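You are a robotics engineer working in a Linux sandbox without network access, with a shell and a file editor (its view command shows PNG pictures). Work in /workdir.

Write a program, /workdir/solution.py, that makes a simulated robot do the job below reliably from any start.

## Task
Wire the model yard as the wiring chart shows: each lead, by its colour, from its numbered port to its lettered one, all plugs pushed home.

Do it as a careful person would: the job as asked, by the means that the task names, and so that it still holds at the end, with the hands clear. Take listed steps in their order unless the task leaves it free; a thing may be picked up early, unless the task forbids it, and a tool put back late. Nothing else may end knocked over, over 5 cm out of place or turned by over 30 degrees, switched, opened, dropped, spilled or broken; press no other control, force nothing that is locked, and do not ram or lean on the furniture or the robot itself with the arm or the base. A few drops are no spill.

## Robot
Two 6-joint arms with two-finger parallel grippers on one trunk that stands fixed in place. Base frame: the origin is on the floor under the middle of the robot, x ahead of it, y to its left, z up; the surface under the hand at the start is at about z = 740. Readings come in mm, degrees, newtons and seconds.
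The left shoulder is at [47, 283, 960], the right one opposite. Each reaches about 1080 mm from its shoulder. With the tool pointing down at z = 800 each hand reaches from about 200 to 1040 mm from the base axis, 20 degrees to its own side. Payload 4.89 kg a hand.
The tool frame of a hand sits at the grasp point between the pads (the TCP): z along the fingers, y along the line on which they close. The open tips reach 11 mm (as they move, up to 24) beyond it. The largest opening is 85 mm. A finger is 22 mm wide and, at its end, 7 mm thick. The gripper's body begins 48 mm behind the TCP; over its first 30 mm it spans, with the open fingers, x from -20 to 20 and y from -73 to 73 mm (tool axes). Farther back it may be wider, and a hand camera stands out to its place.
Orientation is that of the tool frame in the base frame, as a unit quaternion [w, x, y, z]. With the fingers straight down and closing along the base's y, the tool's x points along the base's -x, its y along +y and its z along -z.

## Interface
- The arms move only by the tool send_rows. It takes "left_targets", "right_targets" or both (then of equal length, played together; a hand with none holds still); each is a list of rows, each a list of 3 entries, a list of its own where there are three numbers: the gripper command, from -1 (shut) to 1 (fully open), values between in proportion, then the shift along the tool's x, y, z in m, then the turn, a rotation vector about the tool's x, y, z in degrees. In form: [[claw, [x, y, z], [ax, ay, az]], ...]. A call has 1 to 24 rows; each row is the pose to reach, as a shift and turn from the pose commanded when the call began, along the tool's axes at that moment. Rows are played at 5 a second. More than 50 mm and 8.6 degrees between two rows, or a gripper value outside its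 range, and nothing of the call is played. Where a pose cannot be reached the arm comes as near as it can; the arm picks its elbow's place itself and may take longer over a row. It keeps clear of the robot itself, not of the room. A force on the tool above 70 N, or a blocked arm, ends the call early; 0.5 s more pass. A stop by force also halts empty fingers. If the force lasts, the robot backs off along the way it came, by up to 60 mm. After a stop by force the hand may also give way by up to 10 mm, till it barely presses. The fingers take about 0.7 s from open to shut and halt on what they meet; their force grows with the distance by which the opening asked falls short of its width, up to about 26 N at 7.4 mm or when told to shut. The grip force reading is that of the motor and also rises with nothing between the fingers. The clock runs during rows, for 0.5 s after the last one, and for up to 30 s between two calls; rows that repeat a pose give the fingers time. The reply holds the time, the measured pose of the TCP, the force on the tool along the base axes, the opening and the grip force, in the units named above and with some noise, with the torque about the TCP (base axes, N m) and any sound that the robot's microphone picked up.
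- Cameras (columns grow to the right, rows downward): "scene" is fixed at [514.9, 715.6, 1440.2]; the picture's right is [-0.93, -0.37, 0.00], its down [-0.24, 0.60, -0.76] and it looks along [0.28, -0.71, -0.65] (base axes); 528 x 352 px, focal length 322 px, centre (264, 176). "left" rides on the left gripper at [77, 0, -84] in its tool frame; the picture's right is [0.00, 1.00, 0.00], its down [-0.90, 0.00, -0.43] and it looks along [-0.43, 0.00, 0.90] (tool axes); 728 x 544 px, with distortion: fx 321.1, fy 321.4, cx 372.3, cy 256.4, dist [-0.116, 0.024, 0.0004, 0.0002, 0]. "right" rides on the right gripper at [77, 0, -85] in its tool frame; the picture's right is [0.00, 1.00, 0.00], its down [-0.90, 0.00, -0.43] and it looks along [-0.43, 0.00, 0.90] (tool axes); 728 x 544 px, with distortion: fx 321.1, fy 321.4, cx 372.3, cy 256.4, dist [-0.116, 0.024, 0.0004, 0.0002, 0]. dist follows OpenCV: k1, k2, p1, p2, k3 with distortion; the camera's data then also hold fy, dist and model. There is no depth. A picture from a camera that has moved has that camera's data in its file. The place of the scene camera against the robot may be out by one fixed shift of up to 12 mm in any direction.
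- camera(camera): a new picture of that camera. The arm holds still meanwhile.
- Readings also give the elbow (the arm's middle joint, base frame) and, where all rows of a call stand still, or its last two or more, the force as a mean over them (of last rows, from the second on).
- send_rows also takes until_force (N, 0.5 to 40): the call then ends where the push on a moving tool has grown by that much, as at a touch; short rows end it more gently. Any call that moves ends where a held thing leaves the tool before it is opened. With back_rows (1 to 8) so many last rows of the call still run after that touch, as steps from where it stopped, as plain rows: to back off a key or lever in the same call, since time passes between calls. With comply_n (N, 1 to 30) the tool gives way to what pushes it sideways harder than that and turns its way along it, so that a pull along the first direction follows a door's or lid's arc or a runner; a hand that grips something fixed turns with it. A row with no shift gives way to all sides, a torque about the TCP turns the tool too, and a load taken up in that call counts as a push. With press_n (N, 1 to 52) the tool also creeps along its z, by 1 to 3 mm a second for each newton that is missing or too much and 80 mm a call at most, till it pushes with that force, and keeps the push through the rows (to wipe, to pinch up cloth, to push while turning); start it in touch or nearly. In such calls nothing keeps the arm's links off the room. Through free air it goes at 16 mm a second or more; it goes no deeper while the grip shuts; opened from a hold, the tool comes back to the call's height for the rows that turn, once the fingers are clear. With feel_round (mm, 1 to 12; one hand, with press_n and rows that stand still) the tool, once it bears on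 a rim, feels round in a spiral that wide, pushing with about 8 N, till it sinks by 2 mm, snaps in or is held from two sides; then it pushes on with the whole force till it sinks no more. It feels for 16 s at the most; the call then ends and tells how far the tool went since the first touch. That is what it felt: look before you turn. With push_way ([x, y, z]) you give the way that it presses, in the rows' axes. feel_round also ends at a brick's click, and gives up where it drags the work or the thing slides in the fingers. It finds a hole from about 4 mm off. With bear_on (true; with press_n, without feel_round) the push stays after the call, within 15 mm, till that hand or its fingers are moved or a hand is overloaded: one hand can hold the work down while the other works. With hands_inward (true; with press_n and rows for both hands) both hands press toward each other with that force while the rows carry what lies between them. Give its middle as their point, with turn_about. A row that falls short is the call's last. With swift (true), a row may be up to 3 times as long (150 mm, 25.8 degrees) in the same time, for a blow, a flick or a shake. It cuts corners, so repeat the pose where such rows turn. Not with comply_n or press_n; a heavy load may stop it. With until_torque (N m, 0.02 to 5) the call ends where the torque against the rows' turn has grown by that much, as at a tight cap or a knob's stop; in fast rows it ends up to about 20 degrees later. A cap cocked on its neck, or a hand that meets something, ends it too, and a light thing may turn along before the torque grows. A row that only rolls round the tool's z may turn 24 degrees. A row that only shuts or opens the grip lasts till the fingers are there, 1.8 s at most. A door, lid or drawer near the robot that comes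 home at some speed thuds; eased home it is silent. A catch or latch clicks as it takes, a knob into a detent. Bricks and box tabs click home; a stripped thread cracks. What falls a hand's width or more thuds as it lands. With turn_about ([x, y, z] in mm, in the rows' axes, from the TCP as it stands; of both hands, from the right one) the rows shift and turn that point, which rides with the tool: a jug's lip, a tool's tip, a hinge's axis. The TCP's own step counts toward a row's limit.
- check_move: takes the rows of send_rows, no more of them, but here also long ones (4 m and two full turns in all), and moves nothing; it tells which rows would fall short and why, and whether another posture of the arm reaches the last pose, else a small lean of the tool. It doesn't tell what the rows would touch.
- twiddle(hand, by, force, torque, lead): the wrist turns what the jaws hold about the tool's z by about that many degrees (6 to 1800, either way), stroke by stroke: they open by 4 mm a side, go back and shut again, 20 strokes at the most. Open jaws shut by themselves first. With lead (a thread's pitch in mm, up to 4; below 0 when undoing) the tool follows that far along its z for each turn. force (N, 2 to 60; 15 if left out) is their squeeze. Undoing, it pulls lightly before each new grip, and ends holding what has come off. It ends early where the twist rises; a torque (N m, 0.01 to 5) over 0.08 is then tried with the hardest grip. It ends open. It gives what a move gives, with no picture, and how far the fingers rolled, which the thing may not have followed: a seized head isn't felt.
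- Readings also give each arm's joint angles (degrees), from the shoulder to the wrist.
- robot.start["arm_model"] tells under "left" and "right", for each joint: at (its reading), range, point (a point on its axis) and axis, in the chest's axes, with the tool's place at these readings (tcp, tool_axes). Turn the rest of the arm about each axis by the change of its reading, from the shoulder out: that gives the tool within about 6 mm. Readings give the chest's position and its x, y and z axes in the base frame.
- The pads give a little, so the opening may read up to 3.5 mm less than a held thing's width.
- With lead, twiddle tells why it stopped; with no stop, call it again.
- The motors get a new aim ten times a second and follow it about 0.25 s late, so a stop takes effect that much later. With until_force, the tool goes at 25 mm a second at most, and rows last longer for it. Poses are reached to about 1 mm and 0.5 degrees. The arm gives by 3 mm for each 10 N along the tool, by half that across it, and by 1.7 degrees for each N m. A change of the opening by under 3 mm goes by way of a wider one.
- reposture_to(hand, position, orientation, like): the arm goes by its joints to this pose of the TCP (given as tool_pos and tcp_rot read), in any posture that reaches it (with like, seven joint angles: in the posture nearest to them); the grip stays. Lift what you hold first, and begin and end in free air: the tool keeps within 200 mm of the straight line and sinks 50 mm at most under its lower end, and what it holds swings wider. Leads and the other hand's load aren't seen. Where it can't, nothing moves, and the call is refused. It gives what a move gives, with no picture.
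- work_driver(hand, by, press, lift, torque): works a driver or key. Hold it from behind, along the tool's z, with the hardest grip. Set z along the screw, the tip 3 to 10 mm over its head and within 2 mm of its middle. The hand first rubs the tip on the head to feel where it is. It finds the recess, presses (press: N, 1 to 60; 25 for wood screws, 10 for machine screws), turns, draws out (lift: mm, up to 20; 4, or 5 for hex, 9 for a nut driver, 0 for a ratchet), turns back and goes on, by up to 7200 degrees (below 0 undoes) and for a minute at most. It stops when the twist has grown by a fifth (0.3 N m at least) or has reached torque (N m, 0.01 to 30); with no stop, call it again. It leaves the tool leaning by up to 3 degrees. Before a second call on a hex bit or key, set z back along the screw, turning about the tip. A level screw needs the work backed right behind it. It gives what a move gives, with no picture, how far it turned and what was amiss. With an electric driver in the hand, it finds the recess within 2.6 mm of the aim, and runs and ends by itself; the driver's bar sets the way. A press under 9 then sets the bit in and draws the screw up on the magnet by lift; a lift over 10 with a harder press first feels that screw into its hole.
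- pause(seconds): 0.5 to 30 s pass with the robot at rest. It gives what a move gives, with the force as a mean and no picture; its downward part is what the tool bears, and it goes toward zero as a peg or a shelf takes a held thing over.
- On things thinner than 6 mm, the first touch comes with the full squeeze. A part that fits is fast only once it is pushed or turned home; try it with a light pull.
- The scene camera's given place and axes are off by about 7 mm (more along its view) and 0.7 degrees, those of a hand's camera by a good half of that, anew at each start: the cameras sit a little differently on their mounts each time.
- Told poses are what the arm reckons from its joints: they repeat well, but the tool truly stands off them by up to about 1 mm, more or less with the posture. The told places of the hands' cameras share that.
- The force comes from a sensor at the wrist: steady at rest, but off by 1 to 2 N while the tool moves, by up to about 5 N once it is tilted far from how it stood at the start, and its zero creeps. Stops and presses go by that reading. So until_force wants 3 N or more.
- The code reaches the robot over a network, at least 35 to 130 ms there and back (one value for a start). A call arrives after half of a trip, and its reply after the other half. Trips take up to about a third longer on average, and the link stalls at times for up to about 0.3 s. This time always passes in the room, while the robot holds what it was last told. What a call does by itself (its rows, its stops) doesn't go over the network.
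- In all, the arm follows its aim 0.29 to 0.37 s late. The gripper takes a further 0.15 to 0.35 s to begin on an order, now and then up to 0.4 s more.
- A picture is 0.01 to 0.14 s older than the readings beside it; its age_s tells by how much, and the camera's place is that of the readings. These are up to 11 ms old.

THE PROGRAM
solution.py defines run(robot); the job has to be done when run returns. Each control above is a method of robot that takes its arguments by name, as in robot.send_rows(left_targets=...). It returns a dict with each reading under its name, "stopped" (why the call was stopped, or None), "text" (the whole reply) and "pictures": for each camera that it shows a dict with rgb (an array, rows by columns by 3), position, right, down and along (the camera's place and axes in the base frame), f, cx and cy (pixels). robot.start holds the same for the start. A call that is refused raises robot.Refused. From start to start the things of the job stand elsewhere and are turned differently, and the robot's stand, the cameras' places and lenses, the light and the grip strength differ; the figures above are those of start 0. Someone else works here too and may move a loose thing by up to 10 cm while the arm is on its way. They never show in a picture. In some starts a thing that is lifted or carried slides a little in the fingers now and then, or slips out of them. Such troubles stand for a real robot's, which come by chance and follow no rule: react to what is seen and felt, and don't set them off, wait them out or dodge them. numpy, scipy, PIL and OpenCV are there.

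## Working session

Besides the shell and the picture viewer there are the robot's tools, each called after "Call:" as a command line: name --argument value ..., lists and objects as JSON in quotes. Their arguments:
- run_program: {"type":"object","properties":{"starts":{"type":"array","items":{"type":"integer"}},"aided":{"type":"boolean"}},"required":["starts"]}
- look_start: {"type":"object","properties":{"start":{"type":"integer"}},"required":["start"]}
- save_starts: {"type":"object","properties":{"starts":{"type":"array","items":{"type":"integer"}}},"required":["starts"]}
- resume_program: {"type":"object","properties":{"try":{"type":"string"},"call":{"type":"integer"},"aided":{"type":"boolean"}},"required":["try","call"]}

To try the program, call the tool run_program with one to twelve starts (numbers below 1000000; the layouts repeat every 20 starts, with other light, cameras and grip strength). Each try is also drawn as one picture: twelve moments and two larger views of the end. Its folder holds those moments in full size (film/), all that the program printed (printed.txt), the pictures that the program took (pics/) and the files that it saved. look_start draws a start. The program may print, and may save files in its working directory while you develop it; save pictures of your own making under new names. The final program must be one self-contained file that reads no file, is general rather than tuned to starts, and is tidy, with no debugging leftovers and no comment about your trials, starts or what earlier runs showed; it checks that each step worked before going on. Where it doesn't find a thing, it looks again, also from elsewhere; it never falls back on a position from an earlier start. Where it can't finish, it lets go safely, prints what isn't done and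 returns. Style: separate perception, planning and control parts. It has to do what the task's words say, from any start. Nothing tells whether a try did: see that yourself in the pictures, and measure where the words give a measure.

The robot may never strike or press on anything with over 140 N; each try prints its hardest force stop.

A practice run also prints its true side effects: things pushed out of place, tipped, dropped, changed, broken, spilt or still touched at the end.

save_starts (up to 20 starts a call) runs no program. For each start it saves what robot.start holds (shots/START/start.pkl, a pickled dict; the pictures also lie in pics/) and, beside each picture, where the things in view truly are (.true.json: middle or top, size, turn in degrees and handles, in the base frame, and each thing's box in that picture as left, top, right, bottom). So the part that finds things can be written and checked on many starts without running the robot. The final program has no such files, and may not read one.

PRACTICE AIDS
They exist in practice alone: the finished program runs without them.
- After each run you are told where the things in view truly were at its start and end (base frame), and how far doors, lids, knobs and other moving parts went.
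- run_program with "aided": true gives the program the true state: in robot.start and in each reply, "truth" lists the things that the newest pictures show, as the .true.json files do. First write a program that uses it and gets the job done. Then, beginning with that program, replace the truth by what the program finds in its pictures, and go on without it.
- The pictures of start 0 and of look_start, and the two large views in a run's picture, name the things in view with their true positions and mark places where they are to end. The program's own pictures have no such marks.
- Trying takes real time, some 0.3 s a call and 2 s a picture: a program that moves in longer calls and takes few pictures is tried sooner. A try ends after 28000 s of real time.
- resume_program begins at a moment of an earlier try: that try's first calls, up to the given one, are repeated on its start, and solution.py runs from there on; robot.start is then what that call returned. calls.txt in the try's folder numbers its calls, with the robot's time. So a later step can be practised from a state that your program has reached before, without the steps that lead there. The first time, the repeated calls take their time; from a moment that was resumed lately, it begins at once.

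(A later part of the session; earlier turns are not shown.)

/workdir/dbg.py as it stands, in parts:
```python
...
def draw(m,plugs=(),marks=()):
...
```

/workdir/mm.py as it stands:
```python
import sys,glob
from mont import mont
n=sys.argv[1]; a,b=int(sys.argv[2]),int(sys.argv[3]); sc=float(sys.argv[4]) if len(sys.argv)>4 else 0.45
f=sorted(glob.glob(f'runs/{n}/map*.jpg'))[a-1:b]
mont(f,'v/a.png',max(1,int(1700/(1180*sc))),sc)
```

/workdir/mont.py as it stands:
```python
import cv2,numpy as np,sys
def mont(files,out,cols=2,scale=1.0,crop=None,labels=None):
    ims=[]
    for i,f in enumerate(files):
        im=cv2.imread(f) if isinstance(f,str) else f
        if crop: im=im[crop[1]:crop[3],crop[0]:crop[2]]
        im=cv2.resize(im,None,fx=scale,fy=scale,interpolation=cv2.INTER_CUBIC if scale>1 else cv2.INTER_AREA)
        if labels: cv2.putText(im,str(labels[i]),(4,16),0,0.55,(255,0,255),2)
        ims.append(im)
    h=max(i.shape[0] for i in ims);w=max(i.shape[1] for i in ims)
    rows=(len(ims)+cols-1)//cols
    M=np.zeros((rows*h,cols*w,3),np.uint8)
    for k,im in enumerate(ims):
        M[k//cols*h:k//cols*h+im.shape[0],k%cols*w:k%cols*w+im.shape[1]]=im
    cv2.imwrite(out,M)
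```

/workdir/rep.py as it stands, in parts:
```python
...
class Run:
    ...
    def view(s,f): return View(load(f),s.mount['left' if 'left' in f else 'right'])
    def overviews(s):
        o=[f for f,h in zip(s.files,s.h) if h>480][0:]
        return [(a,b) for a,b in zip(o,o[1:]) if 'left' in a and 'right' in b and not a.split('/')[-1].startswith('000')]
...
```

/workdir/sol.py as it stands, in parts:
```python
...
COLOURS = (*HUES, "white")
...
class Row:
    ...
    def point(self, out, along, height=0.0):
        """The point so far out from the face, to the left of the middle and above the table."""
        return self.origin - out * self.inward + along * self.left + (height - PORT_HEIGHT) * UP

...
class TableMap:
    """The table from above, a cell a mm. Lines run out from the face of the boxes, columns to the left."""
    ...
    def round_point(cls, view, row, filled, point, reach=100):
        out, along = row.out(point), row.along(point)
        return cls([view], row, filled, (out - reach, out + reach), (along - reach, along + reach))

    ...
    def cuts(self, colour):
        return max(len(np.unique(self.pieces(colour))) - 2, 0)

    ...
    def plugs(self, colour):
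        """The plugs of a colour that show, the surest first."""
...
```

View /workdir/v/a1.png

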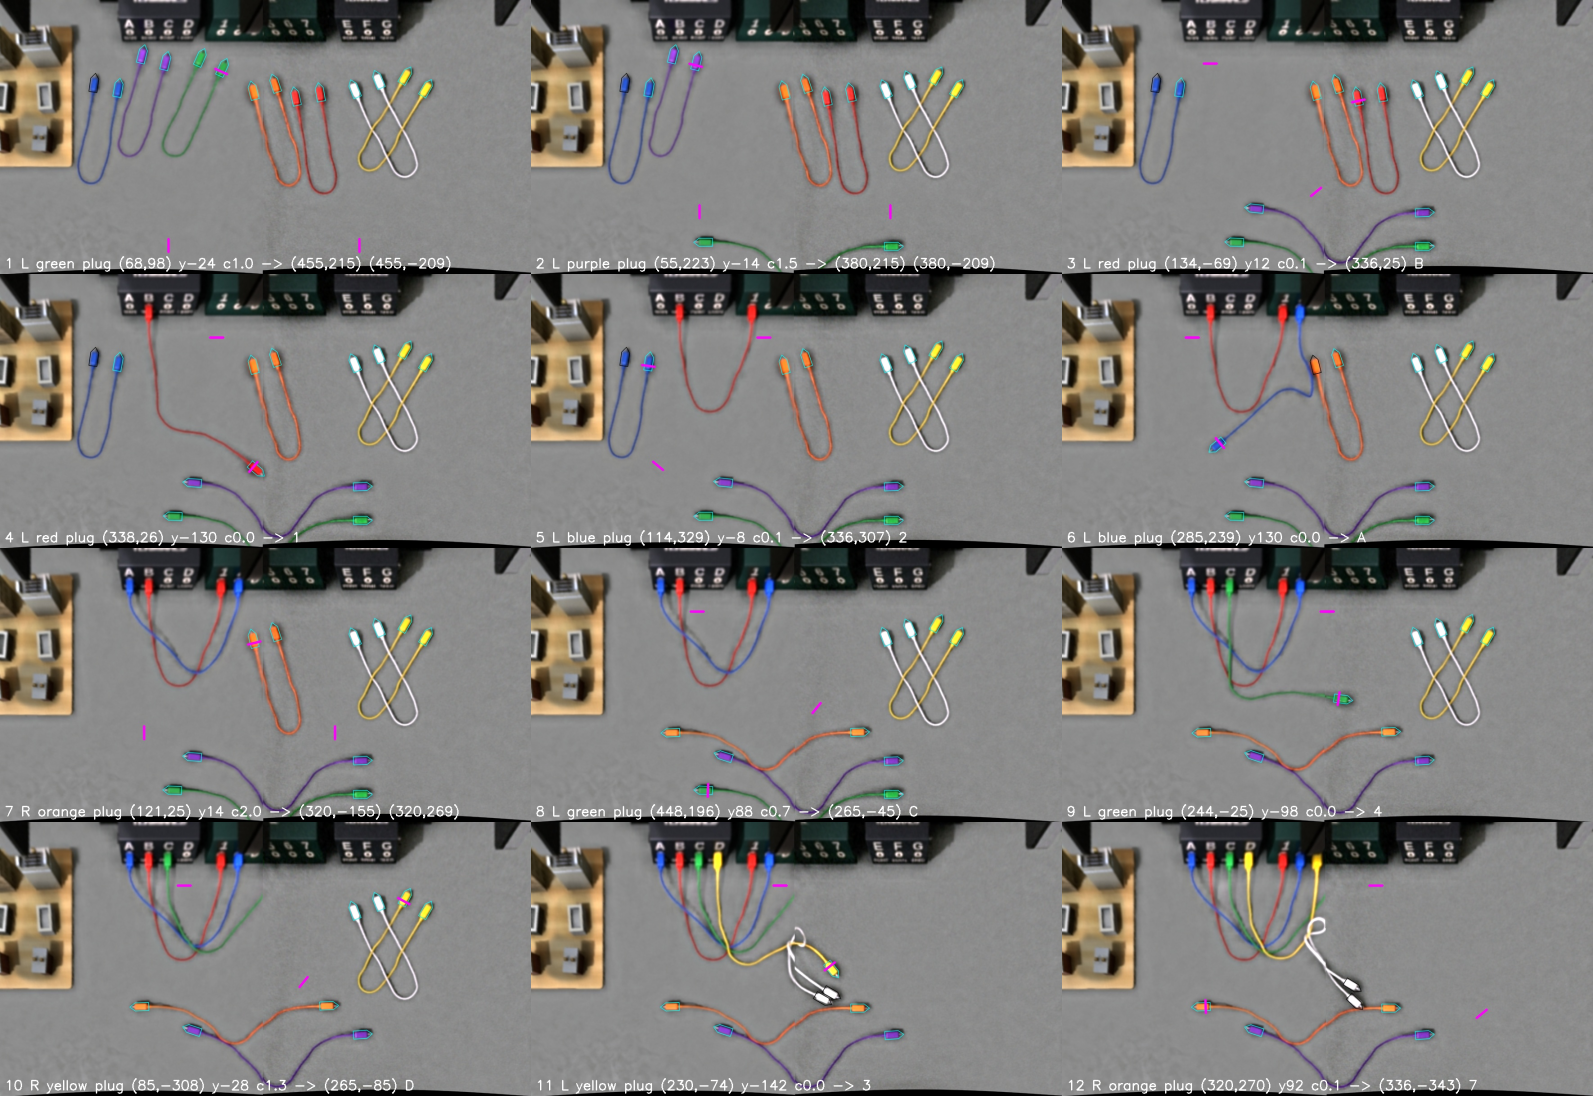

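View /workdir/v/a.png

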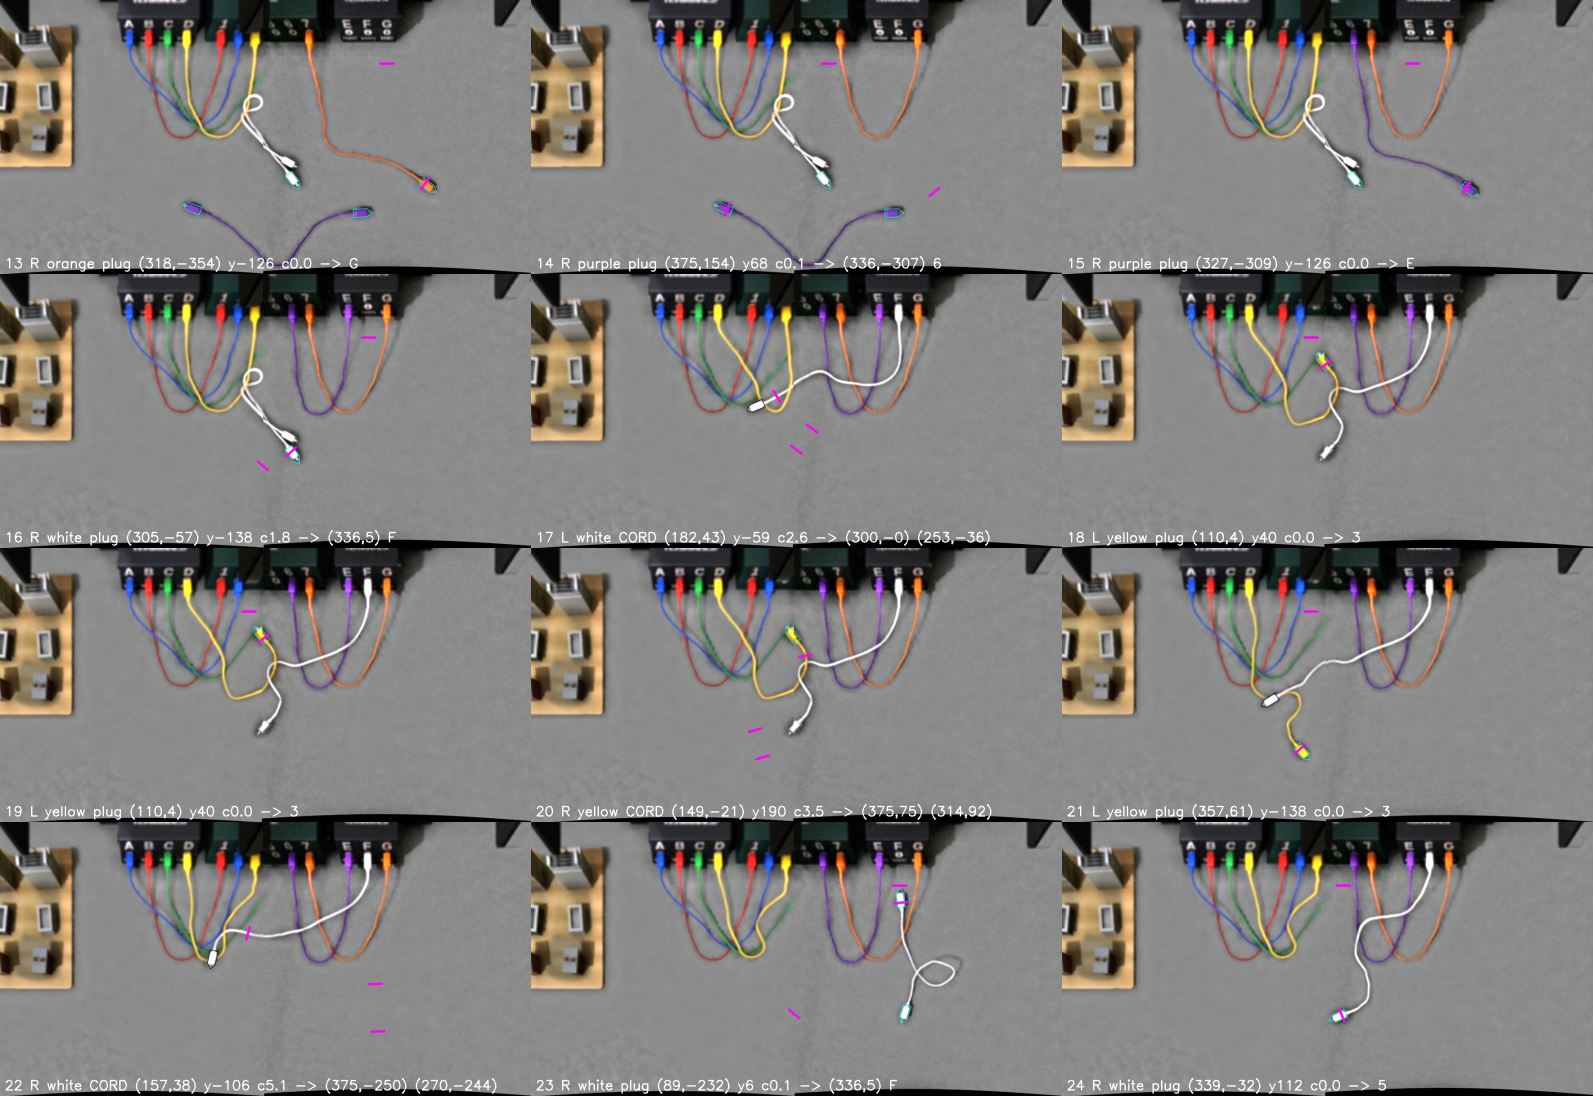

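```bash
cd /workdir && for s in 81 97 84; do echo == $s; grep -E "STEP|SETBACK|pop|misfit" runs/008_start$s/log.txt | cut -c1-150; done; grep -B12 -A22 "doesn't go" runs/008_start81/log.txt | cut -c1-150; python mm.py 008_start81 1 20 0.36 && cp v/a.png v/a1.png && python mm.py 008_start97 1 20 0.36
```

```text
== 81
misfit 0.21
misfit 0.17
STEP 1 L red plug (105,-129) y18 c2.2 -> (455,185) (455,-239)
STEP 2 R white plug (128,-227) y2 c0.2 -> (396,-124) F
STEP 3 R white plug (373,-129) y152 c0.0 -> 5
STEP 4 L purple plug (50,235) y-14 c0.2 -> (396,-178) 6
STEP 5 R purple plug (405,-175) y187 c0.0 -> E
STEP 6 L blue plug (149,270) y-2 c0.2 -> (396,194) A
STEP 7 L blue plug (396,191) y-158 c0.0 -> 2
STEP 8 L red plug (452,160) y92 c0.8 -> (396,154) B
STEP 9 L red plug (395,148) y-154 c0.0 -> 1
STEP 10 L green CORD (215,38) y-167 c3.2 -> (350,175) (290,127)
STEP 11 R yellow plug (75,-331) y2 c1.1 -> (455,185) (455,-239)
STEP 12 R orange plug (125,67) y-16 c0.7 -> (336,-343) 7
STEP 13 R orange plug (320,-321) y-134 c0.0 -> G
STEP 14 L green plug (119,-16) y-68 c0.1 -> (336,-15) C
STEP 15 L green plug (269,41) y-176 c0.0 -> 4
SETBACK the plug doesn't go into port 4
STEP 16 L green plug (269,22) y-196 c0.0 -> 4
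STEP 17 L yellow plug (445,168) y86 c0.7 -> (336,-55) D
STEP 18 L yellow plug (325,-38) y-124 c0.0 -> 3
== 97
misfit 0.26
misfit 0.11
STEP 1 L purple plug (79,195) y-12 c2.8 -> (455,215) (455,-209)
STEP 2 L blue plug (82,339) y44 c0.2 -> (396,194) A
STEP 3 L blue plug (381,195) y-152 c0.0 -> 2
STEP 4 L red plug (133,-106) y20 c1.2 -> (336,343) 1
STEP 5 L red plug (336,342) y132 c0.0 -> B
STEP 6 R white plug (131,-192) y-10 c2.1 -> (395,-155) (395,269)
STEP 7 R purple plug (451,197) y92 c0.7 -> (336,-307) 6
STEP 8 R purple plug (322,-311) y-126 c0.0 -> E
STEP 9 R orange CORD (112,-17) y167 c3.3 -> (250,-300) (210,-241)
SETBACK the fingers closed to 0.0 mm on the orange cord
STEP 10 R orange CORD (97,-5) y153 c3.3 -> (250,-300) (206,-239)
STEP 11 R orange plug (228,-275) y-128 c0.9 -> (308,-126) G
STEP 12 R orange plug (326,-117) y130 c0.0 -> 7
STEP 13 L green plug (131,56) y26 c0.1 -> (336,-15) C
STEP 14 L green plug (338,-11) y-132 c0.0 -> 4
STEP 15 R yellow plug (1,-381) y18 c0.3 -> (362,133) 3
STEP 16 L yellow plug (386,148) y-187 c0.0 -> D
STEP 17 R white plug (394,-134) y-88 c0.7 -> (336,-271) 5
STEP 18 R white plug (337,-276) y-130 c0.0 -> F
== 84
misfit 0.2
misfit 0.14
STEP 1 R red plug (71,-81) y-2 c1.0 -> (455,-215) (455,209)
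STEP 2 R white plug (129,-232) y18 c0.9 -> (362,-133) F
STEP 3 R white plug (343,-140) y142 c0.0 -> 5
STEP 4 R orange plug (104,-15) y-24 c0.1 -> (336,-35) G
STEP 5 R orange plug (334,-30) y128 c0.0 -> 7
STEP 6 R yellow plug (45,-388) y-2 c1.6 -> (380,155) (380,-269)
STEP 7 L purple plug (102,190) y22 c3.9 -> (380,365) (380,-59)
STEP 8 R purple plug (377,-58) y-88 c0.7 -> (336,45) E
STEP 9 R purple plug (313,18) y134 c0.0 -> 6
STEP 10 L green plug (64,154) y-34 c0.1 -> (336,-15) C
STEP 11 R green plug (334,-22) y-132 c0.0 -> 4
STEP 12 L yellow plug (371,135) y88 c0.1 -> (336,-55) D
STEP 13 R yellow plug (327,-51) y-126 c0.0 -> 3
STEP 14 L blue plug (106,321) y32 c0.1 -> (336,307) 2
STEP 15 L blue plug (338,294) y132 c0.0 -> A
STEP 16 L red plug (460,208) y76 c0.7 -> (336,25) B
STEP 17 L red plug (298,69) y-124 c0.0 -> 1
   319 left 669.2 [704.8, 1.2, 800.4] F [0.5, -0.4, 0.6] w 14.0 None []
   320 left 670.3 [703.7, 1.0, 801.5] F [0.7, -0.2, 0.6] w 14.0 None []
   321 left 672.7 [713.7, 0.5, 800.4] F [-2.5, -0.2, 0.9] w 14.0 TOUCH []
   322 left 674.6 [704.5, 1.1, 789.3] F [0.5, -0.5, 0.6] w 14.0 None []
   323 left 675.7 [704.5, 1.1, 789.4] F [0.6, -0.5, 0.4] w 14.0 None []
   324 left 676.8 [703.6, 0.7, 789.4] F [0.2, -0.4, 0.6] w 14.0 None []
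   325 left 679.1 [713.2, 1.1, 789.4] F [-2.0, 0.1, 0.2] w 14.0 TOUCH []
   326 left 681.2 [704.4, 1.2, 803.4] F [0.5, -0.4, 0.3] w 14.0 None []
   327 left 682.3 [704.4, 1.2, 803.3] F [0.5, -0.4, 0.3] w 14.0 None []
   328 left 683.4 [703.1, 0.8, 804.8] F [0.4, -0.6, 0.7] w 14.0 None []
   329 left 685.7 [713.2, 0.6, 804.6] F [-2.0, 0.1, 1.2] w 14.0 TOUCH []
   330 left 687.4 [689.5, 1.2, 804.4] F [0.6, -0.1, 0.8] w 14.0 None []
SETBACK the plug doesn't go into port 4
   331 left 692.9 [476.7, 39.9, 839.2] F [0.1, 0.1, -0.1] w 14.0 None []
   332 left 694.2 [471.2, 41.1, 788.5] F [-0.5, -0.1, 0.0] w 14.0 None []
   333 left 696.2 [470.9, 41.0, 767.8] F [-0.3, 0.6, 1.8] w 14.0 None []
STEP 16 L green plug (269,22) y-196 c0.0 -> 4
   349 left 725.9 [469.5, 24.3, 767.8] F [0.3, 0.2, 1.2] w 14.0 None []
   350 left 727.4 [465.4, 24.7, 839.2] F [0.8, -0.1, 0.1] w 14.0 None []
   351 left 733.0 [675.3, 1.4, 839.6] F [-0.1, -0.4, 0.5] w 14.0 None []
   352 left 734.1 [688.3, -0.1, 839.4] F [0.2, -0.2, 0.6] w 14.0 None []
   353 left 736.0 [703.4, 0.1, 795.3] F [0.1, -0.9, 1.2] w 14.0 None []
   354 left 737.1 [703.4, 0.1, 795.4] F [0.2, -0.6, 1.1] w 14.0 None []
   355 left 738.2 [703.9, 1.3, 795.1] F [0.2, -0.4, 1.0] w 14.0 None []
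   356 left 740.7 [720.9, 0.5, 795.1] F [-14.7, -0.7, 2.8] w 14.0 None ['heard: snap']
STEP 17 L yellow plug (445,168) y86 c0.7 -> (336,-55) D
   371 left 765.0 [295.5, 170.4, 768.0] F [0.4, 0.0, 1.5] w 14.0 None []
   372 left 770.6 [304.8, -187.3, 1254.8] F [0.7, -0.1, 0.3] w 14.0 None []
   373 left 773.5 [405.1, -54.0, 1254.6] F [0.6, -0.8, 0.9] w 14.0 None []
   374 left 779.0 [689.0, 180.9, 838.5] F [0.2, 0.0, 1.0] w 14.0 None []
   375 left 781.0 [704.3, 181.2, 793.7] F [0.4, -0.2, 0.9] w 14.0 None []
   376 left 782.0 [704.3, 181.2, 793.9] F [0.7, -0.3, 0.8] w 14.0 None []
   377 left 783.1 [703.6, 181.2, 796.0] F [0.6, -0.2, 0.3] w 14.0 None []
   378 left 785.7 [721.3, 180.6, 795.2] F [-14.3, -1.3, 1.4] w 14.0 None ['heard: snap']
STEP 18 L yellow plug (325,-38) y-124 c0.0 -> 3
```

View /workdir/v/a1.png

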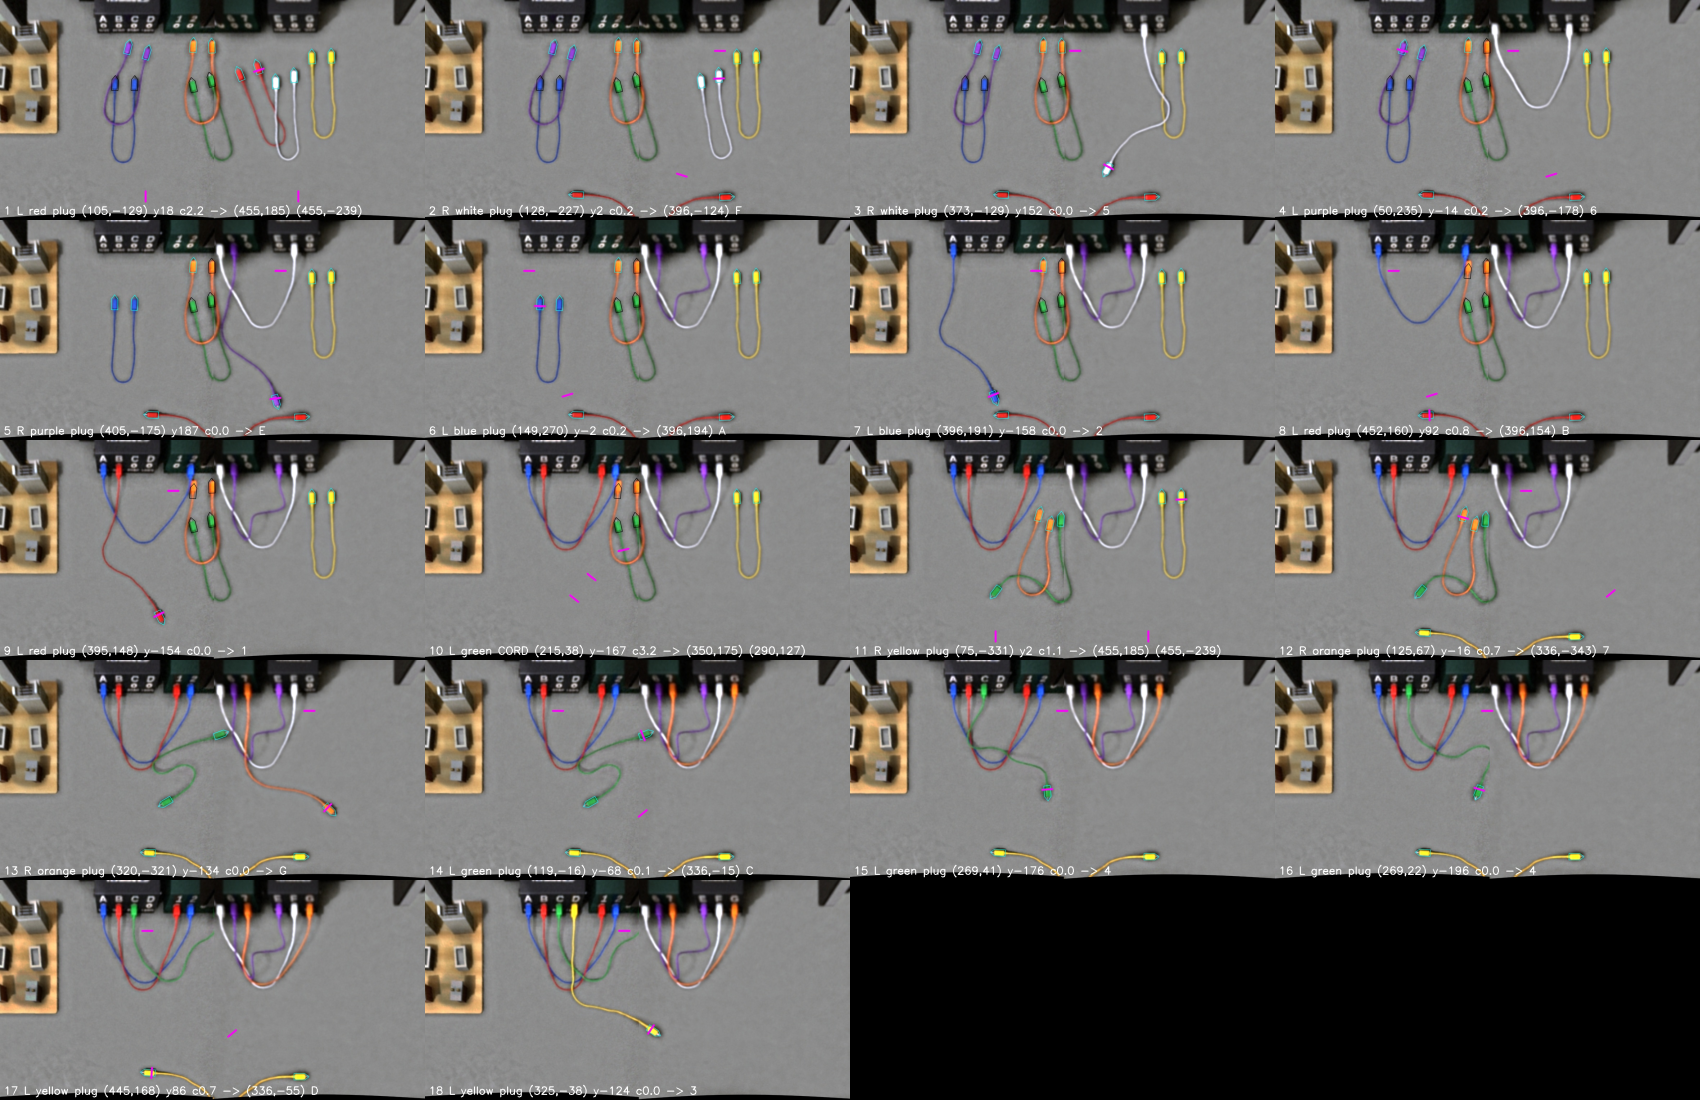

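View /workdir/v/a.png

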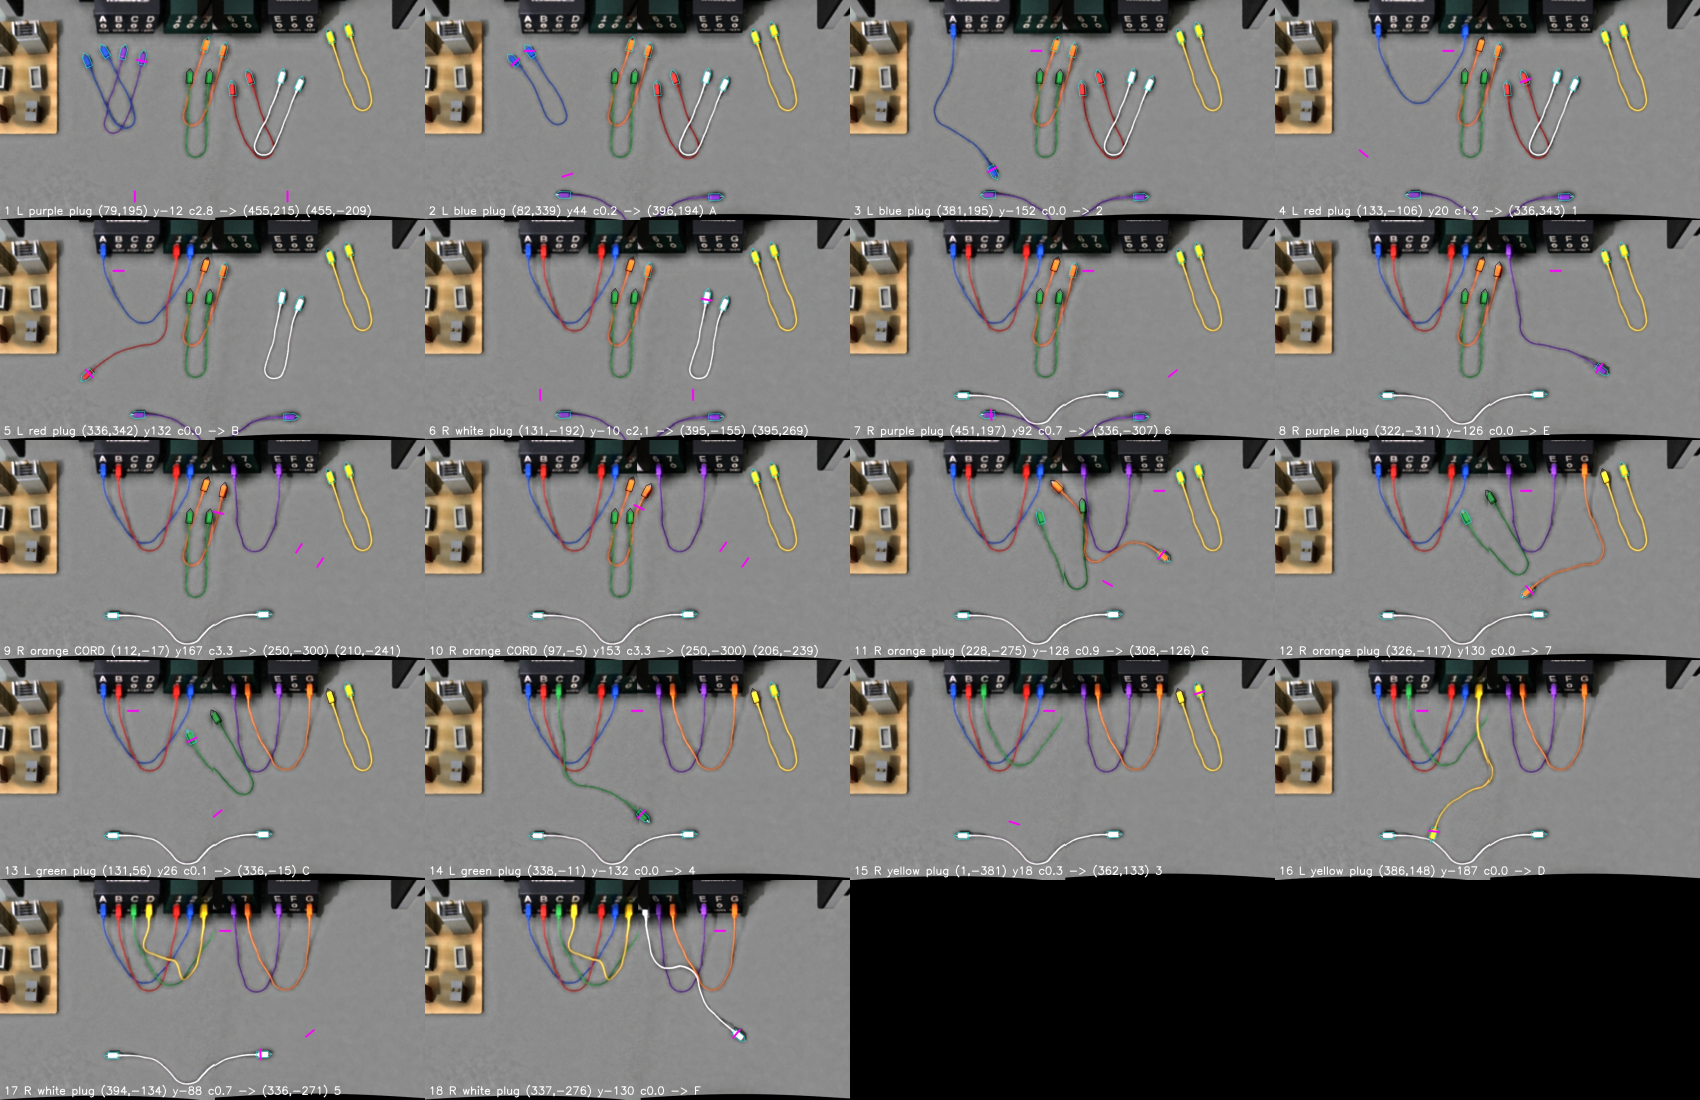

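```bash
cd /workdir && grep -A26 "STEP 15" runs/008_start81/log.txt | cut -c1-150; ls runs/008_start81/pics | tail -32 | tr '\n' ' '; cat rep.py mont.py dbg.py; sed -n 298,312p runs/008_start81/calls.txt | cut -c1-200
```

```text
STEP 15 L green plug (269,41) y-176 c0.0 -> 4
   309 left 646.2 [467.6, 45.8, 768.5] F [-0.3, 0.1, 0.4] w 14.0 None []
   310 left 647.8 [464.6, 42.7, 840.2] F [0.3, 0.1, 0.0] w 14.0 None []
   311 left 653.1 [689.0, 0.6, 840.4] F [0.1, -0.4, 0.1] w 14.0 None []
   312 left 655.0 [703.6, 1.0, 795.3] F [0.5, -0.7, 0.2] w 14.0 None []
   313 left 657.5 [717.3, 0.4, 797.4] F [-2.1, 1.2, 1.6] w 14.0 TOUCH []
   314 left 659.4 [703.8, 0.9, 798.1] F [0.5, -0.5, 0.5] w 14.0 None []
   315 left 662.0 [717.5, 0.7, 797.5] F [-1.3, 0.1, -0.4] w 14.0 TOUCH []
   316 left 663.9 [703.5, 0.9, 792.3] F [0.5, -0.4, 1.0] w 14.0 None []
   317 left 666.2 [713.2, 0.5, 792.4] F [-3.6, 0.5, 1.4] w 14.0 TOUCH []
   318 left 668.1 [704.8, 1.2, 800.5] F [0.3, -0.1, 0.5] w 14.0 None []
   319 left 669.2 [704.8, 1.2, 800.4] F [0.5, -0.4, 0.6] w 14.0 None []
   320 left 670.3 [703.7, 1.0, 801.5] F [0.7, -0.2, 0.6] w 14.0 None []
   321 left 672.7 [713.7, 0.5, 800.4] F [-2.5, -0.2, 0.9] w 14.0 TOUCH []
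   322 left 674.6 [704.5, 1.1, 789.3] F [0.5, -0.5, 0.6] w 14.0 None []
   323 left 675.7 [704.5, 1.1, 789.4] F [0.6, -0.5, 0.4] w 14.0 None []
   324 left 676.8 [703.6, 0.7, 789.4] F [0.2, -0.4, 0.6] w 14.0 None []
   325 left 679.1 [713.2, 1.1, 789.4] F [-2.0, 0.1, 0.2] w 14.0 TOUCH []
   326 left 681.2 [704.4, 1.2, 803.4] F [0.5, -0.4, 0.3] w 14.0 None []
   327 left 682.3 [704.4, 1.2, 803.3] F [0.5, -0.4, 0.3] w 14.0 None []
   328 left 683.4 [703.1, 0.8, 804.8] F [0.4, -0.6, 0.7] w 14.0 None []
   329 left 685.7 [713.2, 0.6, 804.6] F [-2.0, 0.1, 1.2] w 14.0 TOUCH []
   330 left 687.4 [689.5, 1.2, 804.4] F [0.6, -0.1, 0.8] w 14.0 None []
SETBACK the plug doesn't go into port 4
   331 left 692.9 [476.7, 39.9, 839.2] F [0.1, 0.1, -0.1] w 14.0 None []
   332 left 694.2 [471.2, 41.1, 788.5] F [-0.5, -0.1, 0.0] w 14.0 None []
   333 left 696.2 [470.9, 41.0, 767.8] F [-0.3, 0.6, 1.8] w 14.0 None []
323_right.json 323_right.png 326_left.json 326_left.png 345_left.json 345_left.png 346_right.json 346_right.png 350_left.json 350_left.png 385_left.json 385_left.png 386_right.json 386_right.png 390_left.json 390_left.png 409_left.json 409_left.png 410_right.json 410_right.png 413_left.json 413_left.png 432_left.json 432_left.png 433_right.json 433_right.png 436_left.json 436_left.png 453_left.json 453_left.png 456_right.json 456_right.png import pickle,glob,numpy as np
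from sol import *
from cam import load
class Run:
    def __init__(s,name):
        s.d='runs/'+name; c=pickle.load(open(s.d+'/cal.pkl','rb'))
        s.mount={k:v[0] for k,v in c.items()}; s.rows={k:Row(v[1],v[2]) for k,v in c.items()}
        s.row=Row(np.mean([r.origin for r in s.rows.values()],0),np.mean([r.yaw for r in s.rows.values()]))
        s.files=sorted(glob.glob(s.d+'/pics/*_left.png')+glob.glob(s.d+'/pics/*_right.png'),key=lambda f:int(f.split('/')[-1].split('_')[0]))
        import json
        s.h=[json.load(open(f[:-3]+'json'))['position'][2]-740 for f in s.files]
    def view(s,f): return View(load(f),s.mount['left' if 'left' in f else 'right'])
    def overviews(s):
        o=[f for f,h in zip(s.files,s.h) if h>480][0:]
        return [(a,b) for a,b in zip(o,o[1:]) if 'left' in a and 'right' in b and not a.split('/')[-1].startswith('000')]
    def closeups(s): return [f for f,h in zip(s.files,s.h) if 205<h<220]
import cv2,numpy as np,sys
def mont(files,out,cols=2,scale=1.0,crop=None,labels=None):
    ims=[]
    for i,f in enumerate(files):
        im=cv2.imread(f) if isinstance(f,str) else f
        if crop: im=im[crop[1]:crop[3],crop[0]:crop[2]]
        im=cv2.resize(im,None,fx=scale,fy=scale,interpolation=cv2.INTER_CUBIC if scale>1 else cv2.INTER_AREA)
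        if labels: cv2.putText(im,str(labels[i]),(4,16),0,0.55,(255,0,255),2)
        ims.append(im)
    h=max(i.shape[0] for i in ims);w=max(i.shape[1] for i in ims)
    rows=(len(ims)+cols-1)//cols
    M=np.zeros((rows*h,cols*w,3),np.uint8)
    for k,im in enumerate(ims):
        M[k//cols*h:k//cols*h+im.shape[0],k%cols*w:k%cols*w+im.shape[1]]=im
    cv2.imwrite(out,M)
import cv2,numpy as np
BGR={'red':(0,0,255),'orange':(0,130,255),'yellow':(0,230,230),'green':(0,200,0),'blue':(255,80,0),'purple':(220,0,160),'white':(255,255,255)}
def draw(m,plugs=(),marks=()):
    from sol import heading
    a=np.clip(m.image*140,0,255).astype('u1')[...,::-1].copy()
    b=np.zeros(a.shape,'f4')
    for c,e in m.evidence.items(): b+=e[...,None]*np.array(BGR[c])
    b[m.scenery]=60; b=np.clip(b,0,255).astype('u1')
    for im in(a,b):
      for p in plugs:
        h,l=heading(p.yaw),heading(p.yaw+90)
        q=m.cell(np.array([p.centre+h*u+l*v for u,v in[(-14,-7),(14,-7),(24,0),(14,7),(-14,7)]]))
        cv2.polylines(im,[np.round(q*16).astype('i4')],True,(255,255,0),1,cv2.LINE_AA,4)
      for pt,yaw in marks:
        q=m.cell(np.array([pt+heading(yaw+90)*15,pt-heading(yaw+90)*15]))
        cv2.polylines(im,[np.round(q*16).astype('i4')],False,(255,0,255),2,cv2.LINE_AA,4)
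    return a[:,::-1].copy(),b[:,::-1].copy()
298 626.5 s send_rows
299 629.6 s send_rows
300 631.3 s send_rows
301 631.4 s camera
302 631.4 s camera
303 634.3 s send_rows
304 639.8 s send_rows
305 640.7 s send_rows
306 640.8 s camera
307 642.8 s send_rows
308 644.5 s send_rows
309 646.2 s send_rows
310 647.8 s send_rows
311 653.1 s send_rows
312 655.0 s send_rows
```

```bash
cd /workdir && cat > t3.py <<'E'
from rep import *
from dbg import draw
from mont import mont
R=Run('008_start81')
ims=[]
for f,(o,a) in (('runs/008_start81/pics/326_left.png',(269,41)),('runs/008_start81/pics/350_left.png',(269,22))):
    v=R.view(f); m=TableMap.round_point(v,R.rows['left'],{},R.row.point(o,a))
    P=m.plugs('green'); print(P)
    a,b=draw(m,P)
    ims+=[cv2.resize(a,None,fx=2.7,fy=2.7),cv2.resize(b,None,fx=2.7,fy=2.7),cv2.resize(cv2.imread(f)[100:370,240:510],None,fx=2,fy=2)]
mont(ims,'v/a.png',3)
E
python t3.py
```

```text
[]
[Plug(colour='green', centre=array([461.40281162,  43.93799242, 746.5428304 ]), yaw=np.float64(-168.0), likeness=0.8898928761482239)]
```

View /workdir/v/a.png

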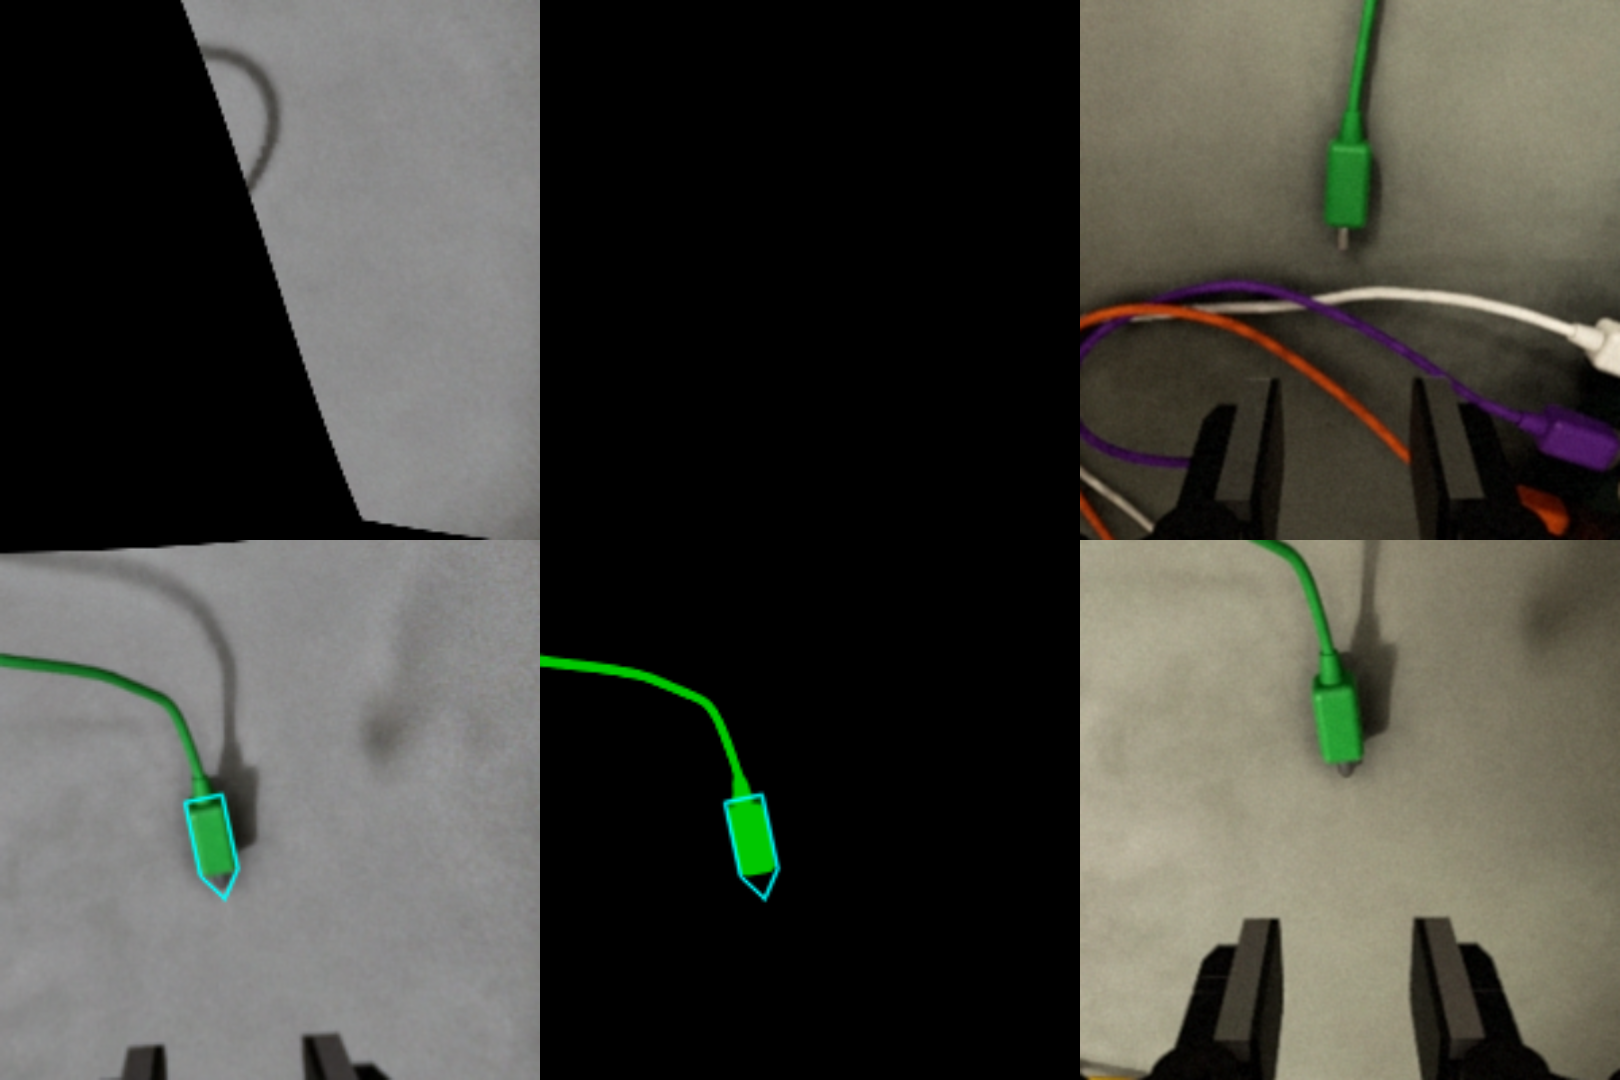

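```bash
cd /workdir && cat > t4.py <<'E'
from rep import *
from dbg import draw
from mont import mont
import pickle,os
names=['007_start60','007_start61','007_start62','007_start65','007_start77','007_start79','008_start80','008_start81','008_start97','008_start84']
ims=[];ev=[]
for n in names:
    R=Run(n); a,b=R.overviews()[0]
    m=TableMap([R.view(a),R.view(b)],R.row)
    A,B=draw(m)
    ims.append(A[100:460,150:1080]);ev.append(B[100:460,150:1080])
    print(n,{c:m.cuts(c) for c in COLOURS if m.cuts(c)})
mont(ims,'v/a.png',2,1.0,labels=names);mont(ev,'v/b.png',2,1.0,labels=names)
E
python t4.py
```

```text
007_start60 {'yellow': 2, 'white': 3}
007_start61 {'red': 2, 'green': 2, 'blue': 2}
007_start62 {'orange': 2, 'green': 1, 'white': 2}
007_start65 {'red': 1, 'orange': 2, 'green': 2, 'blue': 1, 'white': 1}
007_start77 {'red': 2, 'orange': 3, 'green': 1, 'blue': 1, 'purple': 3, 'white': 1}
007_start79 {'orange': 2, 'white': 1}
008_start80 {'yellow': 2, 'white': 2}
008_start81 {'red': 2, 'green': 2, 'blue': 2}
008_start97 {'red': 2, 'orange': 3, 'green': 3, 'blue': 1, 'purple': 3, 'white': 1}
008_start84 {'green': 1, 'purple': 4, 'white': 1}
```

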